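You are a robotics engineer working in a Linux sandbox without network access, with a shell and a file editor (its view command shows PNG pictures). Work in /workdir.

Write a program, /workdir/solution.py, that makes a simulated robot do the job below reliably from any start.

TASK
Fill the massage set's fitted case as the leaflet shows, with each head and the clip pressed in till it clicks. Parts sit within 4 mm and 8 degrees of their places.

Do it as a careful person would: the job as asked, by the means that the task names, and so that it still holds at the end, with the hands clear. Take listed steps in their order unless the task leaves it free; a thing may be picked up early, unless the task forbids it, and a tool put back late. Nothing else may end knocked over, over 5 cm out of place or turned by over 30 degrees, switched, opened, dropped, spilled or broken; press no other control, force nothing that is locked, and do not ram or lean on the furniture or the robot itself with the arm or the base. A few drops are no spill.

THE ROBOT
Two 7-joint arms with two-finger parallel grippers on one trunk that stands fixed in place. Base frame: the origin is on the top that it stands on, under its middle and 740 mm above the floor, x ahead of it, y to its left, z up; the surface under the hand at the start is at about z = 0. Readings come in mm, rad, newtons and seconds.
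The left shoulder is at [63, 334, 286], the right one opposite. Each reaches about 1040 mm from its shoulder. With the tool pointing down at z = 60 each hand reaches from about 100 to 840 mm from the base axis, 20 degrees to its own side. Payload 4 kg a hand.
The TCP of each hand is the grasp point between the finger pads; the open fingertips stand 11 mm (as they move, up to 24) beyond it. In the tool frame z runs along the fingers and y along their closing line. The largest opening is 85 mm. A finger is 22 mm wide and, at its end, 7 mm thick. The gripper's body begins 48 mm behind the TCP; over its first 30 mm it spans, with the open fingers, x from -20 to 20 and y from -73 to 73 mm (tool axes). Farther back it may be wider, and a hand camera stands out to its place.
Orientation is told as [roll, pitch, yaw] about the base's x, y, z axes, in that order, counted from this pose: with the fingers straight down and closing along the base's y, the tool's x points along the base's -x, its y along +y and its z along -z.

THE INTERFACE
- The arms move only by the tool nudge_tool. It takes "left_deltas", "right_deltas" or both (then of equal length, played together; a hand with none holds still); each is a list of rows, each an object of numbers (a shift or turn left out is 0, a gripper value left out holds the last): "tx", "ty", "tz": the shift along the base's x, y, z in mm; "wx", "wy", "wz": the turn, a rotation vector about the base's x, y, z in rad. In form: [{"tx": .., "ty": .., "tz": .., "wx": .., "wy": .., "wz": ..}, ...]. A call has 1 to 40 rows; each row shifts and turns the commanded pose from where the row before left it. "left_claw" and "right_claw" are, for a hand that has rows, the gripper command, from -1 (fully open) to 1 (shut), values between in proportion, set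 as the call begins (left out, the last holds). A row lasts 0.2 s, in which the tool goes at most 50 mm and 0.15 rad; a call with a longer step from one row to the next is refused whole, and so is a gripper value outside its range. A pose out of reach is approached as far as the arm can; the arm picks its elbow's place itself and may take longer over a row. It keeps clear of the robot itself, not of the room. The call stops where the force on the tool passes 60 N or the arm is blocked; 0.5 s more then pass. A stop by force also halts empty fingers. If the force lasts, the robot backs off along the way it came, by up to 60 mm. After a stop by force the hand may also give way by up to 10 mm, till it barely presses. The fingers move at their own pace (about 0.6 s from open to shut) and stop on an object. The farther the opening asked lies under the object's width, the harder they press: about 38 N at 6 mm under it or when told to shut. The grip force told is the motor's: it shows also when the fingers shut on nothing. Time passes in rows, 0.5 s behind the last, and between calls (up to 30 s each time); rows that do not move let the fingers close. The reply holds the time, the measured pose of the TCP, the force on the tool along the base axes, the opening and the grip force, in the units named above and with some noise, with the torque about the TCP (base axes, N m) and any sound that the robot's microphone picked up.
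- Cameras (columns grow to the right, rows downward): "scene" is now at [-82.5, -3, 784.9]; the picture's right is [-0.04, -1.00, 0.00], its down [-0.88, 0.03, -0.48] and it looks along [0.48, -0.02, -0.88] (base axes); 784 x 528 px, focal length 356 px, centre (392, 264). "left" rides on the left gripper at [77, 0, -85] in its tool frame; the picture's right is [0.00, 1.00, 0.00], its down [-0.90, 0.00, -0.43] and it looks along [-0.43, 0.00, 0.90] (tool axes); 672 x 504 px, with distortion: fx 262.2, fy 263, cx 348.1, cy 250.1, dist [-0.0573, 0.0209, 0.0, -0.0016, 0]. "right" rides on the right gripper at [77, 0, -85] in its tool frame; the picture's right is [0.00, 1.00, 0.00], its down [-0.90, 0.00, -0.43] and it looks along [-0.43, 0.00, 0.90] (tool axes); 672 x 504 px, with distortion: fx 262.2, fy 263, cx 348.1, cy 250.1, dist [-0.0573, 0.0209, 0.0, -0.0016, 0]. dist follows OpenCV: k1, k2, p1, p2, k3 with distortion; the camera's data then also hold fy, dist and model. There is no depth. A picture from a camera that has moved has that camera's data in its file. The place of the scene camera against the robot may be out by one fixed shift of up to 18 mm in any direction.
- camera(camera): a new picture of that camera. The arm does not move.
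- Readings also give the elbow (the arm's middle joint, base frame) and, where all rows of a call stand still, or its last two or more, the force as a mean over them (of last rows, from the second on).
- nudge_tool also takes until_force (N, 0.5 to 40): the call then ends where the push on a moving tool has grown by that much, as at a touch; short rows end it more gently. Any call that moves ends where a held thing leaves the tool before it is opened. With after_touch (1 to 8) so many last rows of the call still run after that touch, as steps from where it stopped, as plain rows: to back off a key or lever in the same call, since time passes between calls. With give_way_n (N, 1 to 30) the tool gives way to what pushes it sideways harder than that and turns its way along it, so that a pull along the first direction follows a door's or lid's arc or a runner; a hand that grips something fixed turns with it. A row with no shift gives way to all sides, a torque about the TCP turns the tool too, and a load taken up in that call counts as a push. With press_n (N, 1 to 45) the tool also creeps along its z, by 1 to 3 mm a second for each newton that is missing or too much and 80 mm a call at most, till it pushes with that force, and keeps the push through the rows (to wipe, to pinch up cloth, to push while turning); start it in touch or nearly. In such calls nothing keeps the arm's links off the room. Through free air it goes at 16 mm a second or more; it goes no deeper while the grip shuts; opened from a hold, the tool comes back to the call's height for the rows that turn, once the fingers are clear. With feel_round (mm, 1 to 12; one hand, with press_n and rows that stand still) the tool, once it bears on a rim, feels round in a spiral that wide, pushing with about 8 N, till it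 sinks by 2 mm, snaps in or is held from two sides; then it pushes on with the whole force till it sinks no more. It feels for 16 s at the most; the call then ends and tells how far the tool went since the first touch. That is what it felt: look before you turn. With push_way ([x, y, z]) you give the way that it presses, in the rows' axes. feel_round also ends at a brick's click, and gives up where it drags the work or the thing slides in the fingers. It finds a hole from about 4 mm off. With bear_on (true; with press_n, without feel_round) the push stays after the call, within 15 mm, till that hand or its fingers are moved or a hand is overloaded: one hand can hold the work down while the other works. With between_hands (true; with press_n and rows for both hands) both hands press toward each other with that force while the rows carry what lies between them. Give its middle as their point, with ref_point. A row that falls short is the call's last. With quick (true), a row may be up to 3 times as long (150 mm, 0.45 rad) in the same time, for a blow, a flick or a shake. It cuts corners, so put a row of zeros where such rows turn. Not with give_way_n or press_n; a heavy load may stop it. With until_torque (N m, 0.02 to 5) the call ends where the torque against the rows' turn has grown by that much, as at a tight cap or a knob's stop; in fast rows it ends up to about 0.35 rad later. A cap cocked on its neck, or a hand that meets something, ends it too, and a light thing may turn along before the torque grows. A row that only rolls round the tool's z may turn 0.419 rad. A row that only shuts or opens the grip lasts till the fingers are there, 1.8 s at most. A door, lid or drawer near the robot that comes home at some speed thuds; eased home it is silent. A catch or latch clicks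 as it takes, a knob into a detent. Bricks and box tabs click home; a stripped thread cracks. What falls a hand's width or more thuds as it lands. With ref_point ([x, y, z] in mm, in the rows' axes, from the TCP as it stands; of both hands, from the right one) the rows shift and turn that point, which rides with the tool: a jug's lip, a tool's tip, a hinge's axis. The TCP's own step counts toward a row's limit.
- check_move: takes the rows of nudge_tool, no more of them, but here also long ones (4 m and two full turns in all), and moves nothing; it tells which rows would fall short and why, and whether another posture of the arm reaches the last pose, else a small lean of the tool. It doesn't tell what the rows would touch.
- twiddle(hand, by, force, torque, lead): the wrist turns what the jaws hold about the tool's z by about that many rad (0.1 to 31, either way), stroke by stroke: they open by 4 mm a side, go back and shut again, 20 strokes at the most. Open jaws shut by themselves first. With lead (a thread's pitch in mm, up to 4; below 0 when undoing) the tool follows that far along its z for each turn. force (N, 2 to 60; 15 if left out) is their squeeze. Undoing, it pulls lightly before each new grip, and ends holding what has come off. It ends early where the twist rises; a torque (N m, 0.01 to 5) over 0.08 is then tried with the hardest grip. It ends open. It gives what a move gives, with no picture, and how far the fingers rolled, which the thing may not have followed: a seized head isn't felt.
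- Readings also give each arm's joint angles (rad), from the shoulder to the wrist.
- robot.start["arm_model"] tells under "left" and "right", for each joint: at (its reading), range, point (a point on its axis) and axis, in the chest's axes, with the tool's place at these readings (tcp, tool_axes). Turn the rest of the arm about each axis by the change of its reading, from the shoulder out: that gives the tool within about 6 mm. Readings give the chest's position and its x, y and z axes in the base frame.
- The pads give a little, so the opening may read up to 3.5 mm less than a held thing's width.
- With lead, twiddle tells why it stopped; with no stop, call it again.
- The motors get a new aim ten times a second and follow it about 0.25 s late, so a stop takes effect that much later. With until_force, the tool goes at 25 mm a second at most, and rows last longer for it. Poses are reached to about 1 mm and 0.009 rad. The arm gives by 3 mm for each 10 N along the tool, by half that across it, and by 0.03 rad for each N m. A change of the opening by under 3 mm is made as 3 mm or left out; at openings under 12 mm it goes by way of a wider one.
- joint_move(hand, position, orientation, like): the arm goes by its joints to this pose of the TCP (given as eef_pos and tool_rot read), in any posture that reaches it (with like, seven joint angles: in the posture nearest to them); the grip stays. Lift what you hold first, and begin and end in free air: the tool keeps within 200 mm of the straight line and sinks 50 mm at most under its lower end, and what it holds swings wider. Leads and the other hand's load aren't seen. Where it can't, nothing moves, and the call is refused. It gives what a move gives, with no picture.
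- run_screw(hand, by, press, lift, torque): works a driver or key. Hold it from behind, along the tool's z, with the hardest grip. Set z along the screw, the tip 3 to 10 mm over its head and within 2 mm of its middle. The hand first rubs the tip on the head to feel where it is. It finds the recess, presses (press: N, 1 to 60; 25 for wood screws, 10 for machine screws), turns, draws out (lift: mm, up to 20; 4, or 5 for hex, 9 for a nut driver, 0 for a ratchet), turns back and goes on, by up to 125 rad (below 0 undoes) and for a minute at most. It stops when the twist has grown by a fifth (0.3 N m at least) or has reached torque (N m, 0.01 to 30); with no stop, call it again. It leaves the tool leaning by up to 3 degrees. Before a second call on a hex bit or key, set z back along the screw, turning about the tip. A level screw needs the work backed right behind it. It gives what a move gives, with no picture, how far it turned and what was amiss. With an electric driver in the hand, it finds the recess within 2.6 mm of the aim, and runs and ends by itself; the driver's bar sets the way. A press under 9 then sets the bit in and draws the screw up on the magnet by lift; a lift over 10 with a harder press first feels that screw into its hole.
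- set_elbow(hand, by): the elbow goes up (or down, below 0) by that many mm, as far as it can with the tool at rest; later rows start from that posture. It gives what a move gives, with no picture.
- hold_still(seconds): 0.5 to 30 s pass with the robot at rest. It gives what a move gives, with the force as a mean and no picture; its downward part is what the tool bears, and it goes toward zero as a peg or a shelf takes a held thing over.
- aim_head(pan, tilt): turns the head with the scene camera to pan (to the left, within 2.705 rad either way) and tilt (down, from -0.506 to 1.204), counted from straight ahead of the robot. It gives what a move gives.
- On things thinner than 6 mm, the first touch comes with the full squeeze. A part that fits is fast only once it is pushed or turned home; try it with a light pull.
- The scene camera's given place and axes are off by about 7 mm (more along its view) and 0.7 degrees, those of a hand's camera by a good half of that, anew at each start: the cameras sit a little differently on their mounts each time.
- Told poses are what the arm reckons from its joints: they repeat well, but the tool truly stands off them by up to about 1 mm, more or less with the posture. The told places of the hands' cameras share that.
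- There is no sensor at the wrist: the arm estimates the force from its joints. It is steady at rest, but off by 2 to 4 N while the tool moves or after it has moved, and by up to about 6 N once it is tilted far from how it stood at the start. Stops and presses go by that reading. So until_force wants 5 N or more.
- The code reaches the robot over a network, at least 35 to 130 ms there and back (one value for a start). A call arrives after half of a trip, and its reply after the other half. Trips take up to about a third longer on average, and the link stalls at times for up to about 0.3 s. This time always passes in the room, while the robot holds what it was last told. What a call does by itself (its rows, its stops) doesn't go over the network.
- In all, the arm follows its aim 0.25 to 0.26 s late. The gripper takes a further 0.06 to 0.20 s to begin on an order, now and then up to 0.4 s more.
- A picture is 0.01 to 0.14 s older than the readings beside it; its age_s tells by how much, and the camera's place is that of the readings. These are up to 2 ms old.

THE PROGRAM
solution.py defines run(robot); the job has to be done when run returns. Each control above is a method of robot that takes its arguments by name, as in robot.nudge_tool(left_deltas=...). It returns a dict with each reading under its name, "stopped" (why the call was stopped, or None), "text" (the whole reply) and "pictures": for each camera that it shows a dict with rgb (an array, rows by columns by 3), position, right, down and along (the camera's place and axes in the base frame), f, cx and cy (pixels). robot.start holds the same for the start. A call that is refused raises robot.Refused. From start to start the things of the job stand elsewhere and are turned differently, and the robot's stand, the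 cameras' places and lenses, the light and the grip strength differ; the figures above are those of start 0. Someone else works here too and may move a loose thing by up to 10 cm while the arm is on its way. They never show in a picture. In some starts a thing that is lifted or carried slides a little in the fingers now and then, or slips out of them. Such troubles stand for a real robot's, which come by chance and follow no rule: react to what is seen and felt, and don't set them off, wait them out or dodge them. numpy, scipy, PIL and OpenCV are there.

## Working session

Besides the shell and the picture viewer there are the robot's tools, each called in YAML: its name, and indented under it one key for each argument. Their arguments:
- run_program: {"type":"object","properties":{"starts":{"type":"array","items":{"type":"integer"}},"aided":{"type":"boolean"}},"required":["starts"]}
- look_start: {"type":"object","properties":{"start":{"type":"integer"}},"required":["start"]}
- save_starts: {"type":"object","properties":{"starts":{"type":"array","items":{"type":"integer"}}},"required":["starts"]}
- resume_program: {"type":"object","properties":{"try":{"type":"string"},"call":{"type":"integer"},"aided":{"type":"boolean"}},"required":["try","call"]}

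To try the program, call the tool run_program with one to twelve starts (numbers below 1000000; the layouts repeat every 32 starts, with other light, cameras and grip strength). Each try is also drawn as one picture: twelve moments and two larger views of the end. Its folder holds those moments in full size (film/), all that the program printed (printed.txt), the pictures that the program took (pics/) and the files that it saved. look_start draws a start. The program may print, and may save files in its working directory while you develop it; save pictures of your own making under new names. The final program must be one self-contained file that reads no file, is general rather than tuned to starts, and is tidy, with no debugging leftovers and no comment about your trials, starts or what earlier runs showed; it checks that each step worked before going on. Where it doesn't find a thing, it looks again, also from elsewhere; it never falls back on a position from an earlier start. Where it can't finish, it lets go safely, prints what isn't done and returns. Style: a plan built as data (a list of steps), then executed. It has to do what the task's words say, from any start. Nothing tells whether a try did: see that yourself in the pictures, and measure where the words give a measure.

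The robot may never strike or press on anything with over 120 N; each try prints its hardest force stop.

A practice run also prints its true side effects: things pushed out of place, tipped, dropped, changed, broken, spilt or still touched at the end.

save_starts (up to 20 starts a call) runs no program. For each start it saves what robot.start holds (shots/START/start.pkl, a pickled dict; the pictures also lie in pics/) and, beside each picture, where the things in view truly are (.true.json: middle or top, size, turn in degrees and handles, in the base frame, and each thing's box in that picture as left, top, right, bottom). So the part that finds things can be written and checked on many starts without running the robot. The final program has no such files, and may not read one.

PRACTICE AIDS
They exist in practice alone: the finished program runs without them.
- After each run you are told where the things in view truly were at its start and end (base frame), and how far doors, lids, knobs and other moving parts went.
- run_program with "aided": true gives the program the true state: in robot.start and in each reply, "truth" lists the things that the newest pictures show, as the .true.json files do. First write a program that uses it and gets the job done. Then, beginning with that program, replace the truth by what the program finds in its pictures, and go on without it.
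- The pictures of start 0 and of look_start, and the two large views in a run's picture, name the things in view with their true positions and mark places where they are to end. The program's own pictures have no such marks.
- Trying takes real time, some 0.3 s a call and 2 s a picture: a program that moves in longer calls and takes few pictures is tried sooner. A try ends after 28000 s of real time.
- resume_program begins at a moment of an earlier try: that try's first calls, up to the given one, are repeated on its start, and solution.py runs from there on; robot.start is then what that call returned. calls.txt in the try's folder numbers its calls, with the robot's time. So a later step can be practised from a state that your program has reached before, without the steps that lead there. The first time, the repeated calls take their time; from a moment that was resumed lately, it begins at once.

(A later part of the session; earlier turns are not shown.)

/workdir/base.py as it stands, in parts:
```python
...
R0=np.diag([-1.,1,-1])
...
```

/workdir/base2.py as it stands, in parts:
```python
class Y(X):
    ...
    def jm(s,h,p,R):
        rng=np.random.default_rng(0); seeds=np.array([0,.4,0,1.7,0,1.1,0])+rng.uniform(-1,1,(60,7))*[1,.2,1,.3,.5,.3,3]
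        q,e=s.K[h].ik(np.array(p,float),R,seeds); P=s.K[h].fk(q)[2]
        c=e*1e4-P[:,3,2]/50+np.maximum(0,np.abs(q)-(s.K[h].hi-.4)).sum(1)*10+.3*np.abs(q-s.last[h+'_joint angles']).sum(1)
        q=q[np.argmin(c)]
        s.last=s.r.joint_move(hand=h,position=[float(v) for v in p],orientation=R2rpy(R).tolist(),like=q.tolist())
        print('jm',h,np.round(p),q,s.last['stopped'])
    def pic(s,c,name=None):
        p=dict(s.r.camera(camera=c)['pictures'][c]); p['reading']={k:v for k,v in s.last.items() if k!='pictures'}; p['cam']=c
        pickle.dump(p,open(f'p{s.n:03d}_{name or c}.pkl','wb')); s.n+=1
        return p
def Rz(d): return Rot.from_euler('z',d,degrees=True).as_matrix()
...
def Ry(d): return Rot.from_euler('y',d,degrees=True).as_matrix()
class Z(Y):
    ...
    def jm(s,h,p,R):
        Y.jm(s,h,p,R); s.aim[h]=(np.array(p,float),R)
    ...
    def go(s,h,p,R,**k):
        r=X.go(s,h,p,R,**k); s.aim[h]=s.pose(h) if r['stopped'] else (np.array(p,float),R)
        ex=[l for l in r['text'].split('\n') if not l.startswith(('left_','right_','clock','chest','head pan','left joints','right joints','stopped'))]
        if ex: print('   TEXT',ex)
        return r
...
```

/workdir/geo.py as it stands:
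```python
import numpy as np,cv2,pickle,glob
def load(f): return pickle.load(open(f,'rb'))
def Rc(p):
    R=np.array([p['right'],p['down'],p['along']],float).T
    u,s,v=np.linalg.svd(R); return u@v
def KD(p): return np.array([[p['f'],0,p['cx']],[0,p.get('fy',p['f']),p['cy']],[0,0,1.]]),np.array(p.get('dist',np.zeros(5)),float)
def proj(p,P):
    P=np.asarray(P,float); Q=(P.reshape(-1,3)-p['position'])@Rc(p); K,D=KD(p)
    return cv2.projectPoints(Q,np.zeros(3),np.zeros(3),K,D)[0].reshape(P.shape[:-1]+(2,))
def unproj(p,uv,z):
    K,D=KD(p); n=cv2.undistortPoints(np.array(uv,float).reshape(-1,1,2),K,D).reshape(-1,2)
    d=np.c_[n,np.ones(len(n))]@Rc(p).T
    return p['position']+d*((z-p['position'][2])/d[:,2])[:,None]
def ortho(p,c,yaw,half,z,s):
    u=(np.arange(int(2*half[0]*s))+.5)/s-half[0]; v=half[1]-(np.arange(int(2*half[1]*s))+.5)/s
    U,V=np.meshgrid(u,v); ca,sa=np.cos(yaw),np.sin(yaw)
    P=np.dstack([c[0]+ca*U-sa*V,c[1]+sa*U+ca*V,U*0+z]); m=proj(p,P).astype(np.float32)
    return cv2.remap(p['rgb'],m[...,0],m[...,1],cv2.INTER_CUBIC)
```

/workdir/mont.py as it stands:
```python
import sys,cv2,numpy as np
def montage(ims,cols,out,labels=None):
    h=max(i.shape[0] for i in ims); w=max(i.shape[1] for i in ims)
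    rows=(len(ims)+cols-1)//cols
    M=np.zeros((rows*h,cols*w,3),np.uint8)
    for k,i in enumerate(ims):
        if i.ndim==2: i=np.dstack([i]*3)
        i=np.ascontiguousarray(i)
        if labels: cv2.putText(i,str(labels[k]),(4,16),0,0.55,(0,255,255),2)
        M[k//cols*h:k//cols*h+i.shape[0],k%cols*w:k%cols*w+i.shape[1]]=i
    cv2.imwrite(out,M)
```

View /workdir/tmp/a.png

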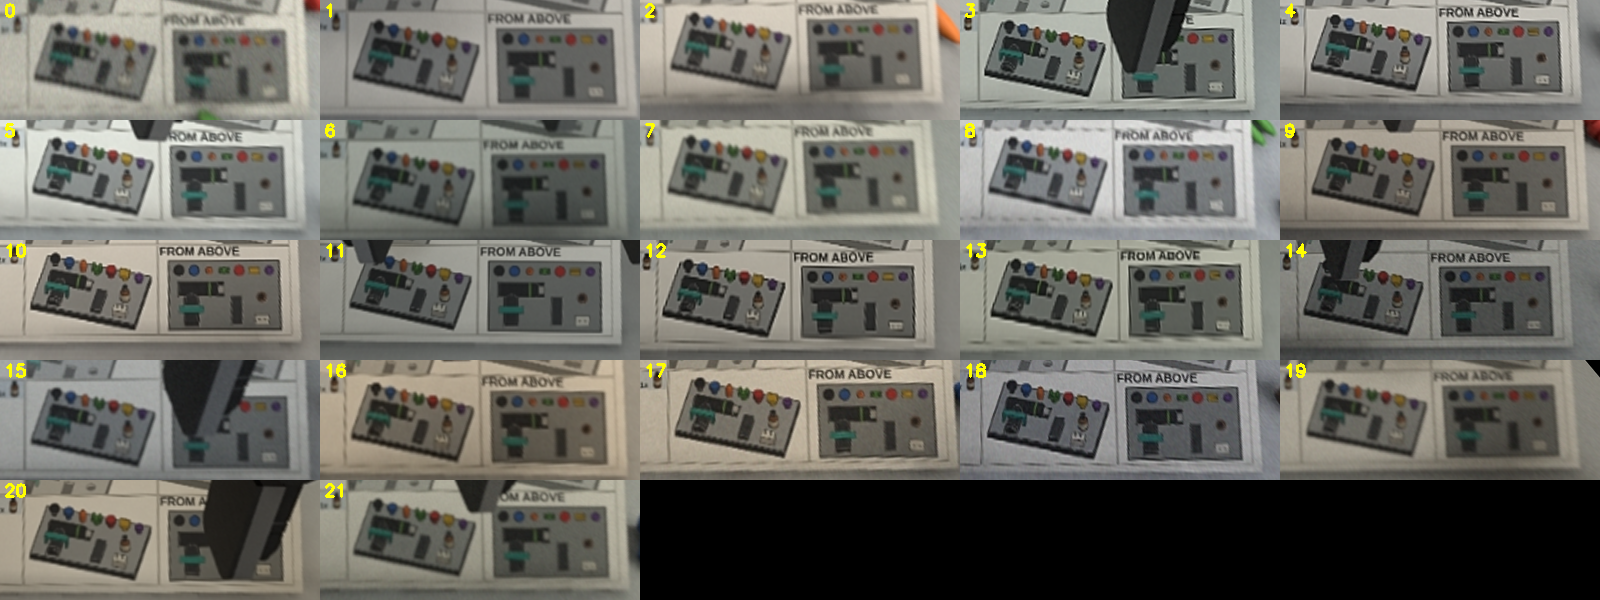

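```bash
cd /workdir
cat > exp6.py <<'E'
def run(robot):
    x=Z(robot); robot.aim_head(pan=0,tilt=1.1)
    def view(h,c,d,yaw,pitch,name,up=0.15):
        R=Rz(yaw)@Ry(25.4-pitch)@R0
        al=R@np.array([-.43,0,.903]); dn=R@np.array([-.903,0,-.43])
        cam=np.array(c)-al*d+dn*d*up
        try: x.jm(h,cam-R@np.array([77,0,-85.]),R); x.pic(h,name)
        except robot.Refused as e: print(name,e)
    x.jm('left',[400,200,120],Rz(90)@R0)
    view('right',[400,200,220],260,90,80,'gripA85',.25)
    for g in (45,20,0):
        x.go('left',*x.aim['left'],claw=1-g/42.5); x.pic('right','gripA%d'%g)
    x.jm('left',[400,200,120],Rz(180)@R0); x.pic('right','gripB0')
    for g in (20,45,85):
        x.go('left',*x.aim['left'],claw=1-g/42.5); x.pic('right','gripB%d'%g)
    x.jm('left',[350,400,300],R0)
    view('right',[587,-310,40],170,-10,65,'bottle')
    view('right',[98,-146,11],170,140,50,'wedge')
    view('right',[195,-405,32],170,-100,55,'charger')
    view('right',[323,-397,10],170,-60,45,'fork')
    view('right',[0,0,100],330,130,70,'pole')
    x.jm('right',[300,-400,300],R0)
    view('left',[566,426,24],220,30,50,'gun')
    view('left',[115,160,10],170,-110,50,'clip')
    view('left',[347,408,18],170,60,45,'pack')
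    view('left',[0,0,100],330,-120,70,'pole')
E
cat base.py kin0.py base2.py exp6.py > solution.py
```

```text
(no output)
```

run_program:
  starts: [1]

```text
start 1: the program ran to its end; ended at 73 s after 34 calls; force stops 0; side effects: none; picture: runs/009_start1/film.png
truly, at the start (base frame, mm): fitted case middle [370.0, 70.0, 15.0], turned -90.0 degrees; display massage gun middle [566.0, 426.0, 24.0], turned 125.0 degrees; battery pack middle [347.0, 408.0, 18.0], turned 177.0 degrees; charger middle [195.0, -405.0, 32.0], turned -170.0 degrees; oil bottle middle [587.0, -310.0, 38.0], turned -146.0 degrees; ball head middle [427.0, -271.0, 16.0], turned -74.0 degrees; flat head middle [286.0, -222.0, 15.0], turned -42.0 degrees; bullet head middle [463.0, -180.0, 12.0], turned -36.0 degrees; fork head middle [323.0, -397.0, 10.0], turned -124.0 degrees; cushion head middle [500.0, -352.0, 18.0], turned -54.0 degrees; wedge head middle [98.0, -146.0, 11.0], turned 48.0 degrees; dome head middle [156.0, -4.0, 14.0], turned -116.0 degrees; holding clip middle [115.0, 160.0, 10.0], turned -109.0 degrees; leaflet middle [649.0, 18.0, 133.0], turned -90.0 degrees; bulb cage middle [365.0, -475.0, 38.0], turned -90.0 degrees; bulb cage middle [365.0, -565.0, 38.0], turned -90.0 degrees
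truly, at the end (base frame, mm): fitted case middle [370.0, 70.0, 15.0], turned -90.0 degrees; display massage gun middle [566.0, 426.0, 24.0], turned 125.0 degrees; battery pack middle [347.0, 408.0, 18.0], turned 177.0 degrees; charger middle [195.0, -405.0, 32.0], turned -170.0 degrees; oil bottle middle [587.0, -310.0, 38.0], turned -146.0 degrees; ball head middle [427.0, -271.0, 16.0], turned -74.0 degrees; flat head middle [286.0, -222.0, 15.0], turned -42.0 degrees; bullet head middle [463.0, -180.0, 12.0], turned -36.0 degrees; fork head middle [323.0, -397.0, 10.0], turned -124.0 degrees; cushion head middle [500.0, -352.0, 18.0], turned -54.0 degrees; wedge head middle [98.0, -146.0, 11.0], turned 48.0 degrees; dome head middle [156.0, -4.0, 14.0], turned -116.0 degrees; holding clip middle [115.0, 160.0, 10.0], turned -109.0 degrees; bulb cage middle [365.0, -475.0, 38.0], turned -90.0 degrees; pink shade middle [265.0, -475.0, 9.0], turned -90.0 degrees; bulb cage middle [365.0, -565.0, 38.0], turned -90.0 degrees
jm left [400 200 120] [ 0.26  0.41 -0.13  2.05  0.08  0.69  1.13] None
jm right [400.  69. 342.] [ 0.58  0.25  0.22  1.9  -1.22  1.   -1.23] None
go left [400. 200. 120.] err [-0.1 -0.3 -0.2] [-0.  0.  0.] F [1.2, -1.1, 0.8] gap 45.1 None t 11.7
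go left [400. 200. 120.] err [ 0.  -0.3 -0.2] [-0.  0.  0.] F [1.2, -1.1, 0.9] gap 20.5 None t 13.1
go left [400. 200. 120.] err [-0.1 -0.3 -0.2] [-0.  0.  0.] F [1.3, -1.1, 0.9] gap 0.0 None t 14.3
jm left [400 200 120] [ 0.29  0.41 -0.1   2.05  0.06  0.69 -0.42] None
go left [400. 200. 120.] err [ 0.2  0.2 -0.2] [0. 0. 0.] F [0.4, -1.1, 0.1] gap 20.0 None t 20.9
go left [400. 200. 120.] err [ 0.2  0.2 -0.3] [0. 0. 0.] F [0.4, -1.0, 0.0] gap 44.8 None t 22.2
go left [400. 200. 120.] err [ 0.2  0.2 -0.3] [0. 0. 0.] F [0.3, -1.1, 0.0] gap 84.8 None t 24.0
jm left [350 400 300] [ 1.55  0.11  1.95  1.91 -0.1   1.27 -2.71] None
jm right [ 558. -305.  118.] [ 0.01  0.53 -0.24  2.29 -0.82 -0.47 -2.61] None
wedge it found no way there; nothing moved
charger it found no way there; nothing moved
jm right [ 322. -396.   94.] [-2.23 -0.54 -1.93  2.5  -1.03  0.29 -3.02] None
jm right [ 115. -137.  253.] [-1.47  0.09 -1.62  2.41 -0.6   1.24 -0.69] None
jm right [ 300 -400  300] [-0.58 -0.12 -0.25  1.99 -0.03  1.27 -2.8 ] None
jm left [530. 405. 145.] [ 0.76  0.62  1.15  2.1  -0.99  0.5  -2.65] None
clip it found no way there; nothing moved
jm left [346. 407. 102.] [0.34 0.31 0.36 2.49 0.79 0.27 1.33] None
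pole it found no way there; nothing moved
```

```bash
cd /workdir; cat > cal1.py <<'E'
from geo import *
from scipy.spatial.transform import Rotation as Rot
X=np.load('tmp/x007.npy')
def cal(p,h=None):
    p=dict(p); h=h or p['cam']; m=X[3:11] if h=='left' else X[11:19]; R=Rc(p)
    p['position']=p['position']+R@m[:3]; R=R@Rot.from_rotvec(m[3:6]/1000).as_matrix(); p['right'],p['down'],p['along']=R.T; return p
def plane(p,o,u,v,ur,vr,s,grid=10,gam=.55):
    U,V=np.meshgrid(np.arange(ur[0],ur[1],1/s),np.arange(vr[1],vr[0],-1/s)); m=proj(p,np.array(o)+U[...,None]*np.array(u)+V[...,None]*np.array(v)).astype(np.float32)
    im=cv2.remap(p['rgb'],m[...,0],m[...,1],cv2.INTER_CUBIC)[...,::-1]; im=(255*(im/255.)**gam).astype(np.uint8).copy()
    for a in range(int(np.ceil(ur[0]/grid))*grid,int(ur[1]),grid):
        for b in range(int(np.ceil(vr[0]/grid))*grid,int(vr[1]),grid):
            cv2.circle(im,(int((a-ur[0])*s),int((vr[1]-b)*s)),2 if a%(5*grid)==0 and b%(5*grid)==0 else 1,(0,0,255) if a and b else (0,255,0),-1)
    return im
E
python3 -c "
from mont import *
from cal1 import *
fs=sorted(glob.glob('runs/009_start1/p0*.pkl')); print([f[16:-4] for f in fs])
P=[cal(load(f)) for f in fs]
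ims=[plane(P[i],[400,200,120],[1,0,0],[0,0,1],(-110,110),(-35,260),2.2) for i in (0,1,2,5)]
montage(ims,4,'tmp/a.png')
montage([p['rgb'][...,::-1] for p in P[8:]],3,'tmp/b.png')
"
```

```text
['p000_gripA85', 'p001_gripA45', 'p002_gripA20', 'p003_gripA0', 'p004_gripB0', 'p005_gripB20', 'p006_gripB45', 'p007_gripB85', 'p008_bottle', 'p009_fork', 'p010_pole', 'p011_gun', 'p012_pack']
```

View /workdir/tmp/a.png

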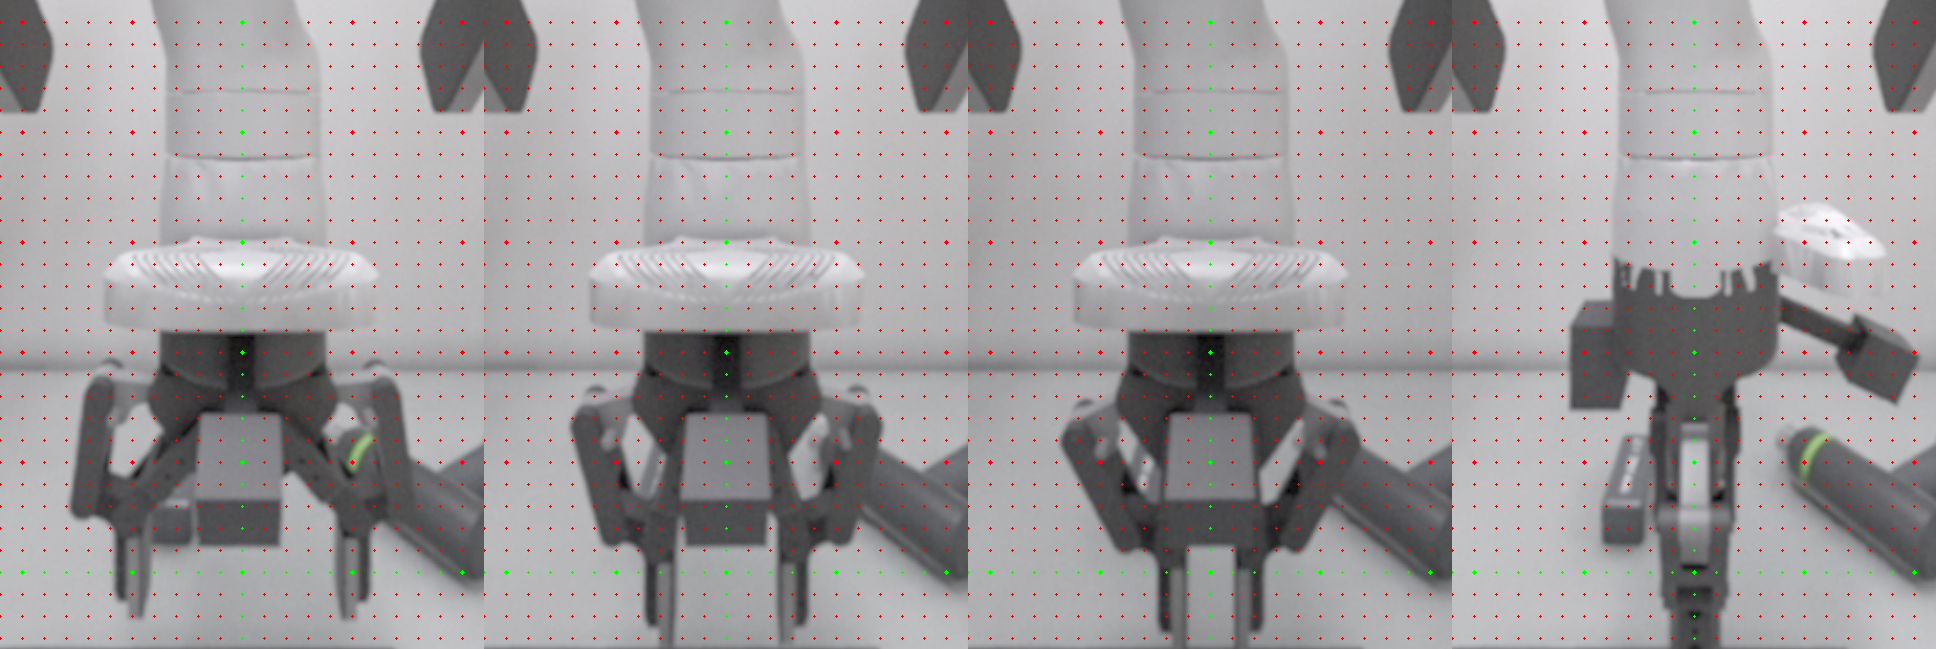

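View /workdir/tmp/b.png

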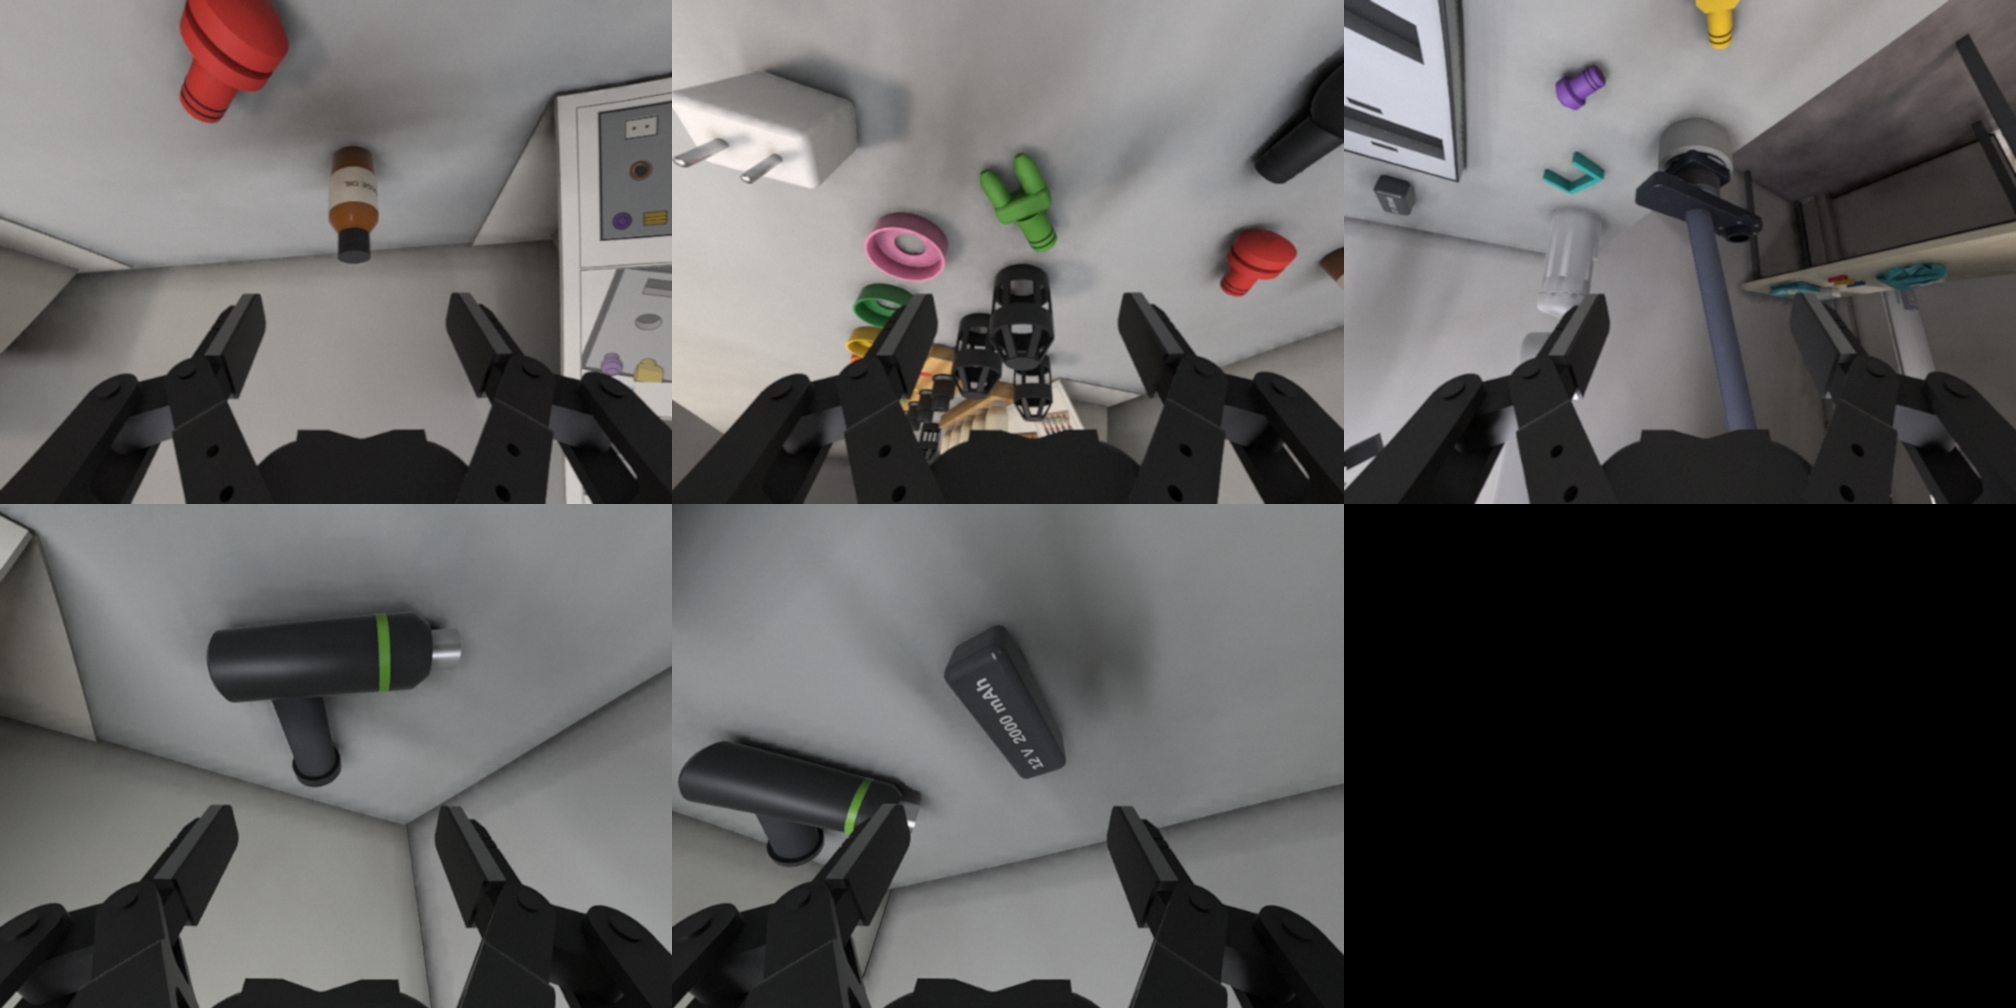

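```bash
cd /workdir
python3 -c "
from mont import *
from cal1 import *
R0=np.diag([-1.,1,-1])
ims=[]
for f in ('runs/007_start1/p006_case.pkl','runs/008_start1/p001_pre.pkl','runs/008_start1/p016_grip.pkl','runs/007_start1/p014_lift.pkl'):
    p=cal(load(f)); r=p['reading']; R=Rot.from_euler('xyz',r['right_tool_rot']).as_matrix()@R0
    ims.append(plane(p,r['right_eef_pos']+R[:,0]*11,R[:,1],R[:,2],(-20,75),(-50,35),5,5,.4))
fs=sorted(glob.glob('runs/009_start1/p0*.pkl')); P=[cal(load(f)) for f in fs]
ims.append(plane(P[8],[587,-310,0],Rot.from_euler('z',-100,degrees=True).apply([1,0,0]),[0,0,1],(-40,40),(-5,80),5,5))
ims.append(plane(P[10],[0,0,0],[1,0,0],[0,0,1],(-120,120),(-20,200),1.9,10))
p=cal(load('runs/005_start1/p014_gun.pkl'),'left'); a=Rot.from_euler('z',125,degrees=True).as_matrix()
ims.append(plane(p,[566,426,24],a[:,0],a[:,1],(-100,90),(-90,80),2.5,10))
p=cal(load('runs/005_start1/p016_clip.pkl'),'left'); a=Rot.from_euler('z',-109,degrees=True).as_matrix()
ims.append(plane(p,[115,160,20],a[:,0],a[:,1],(-47,47),(-40,40),5,5))
montage(ims,4,'tmp/a.png')
"
```

```text
(no output)
```

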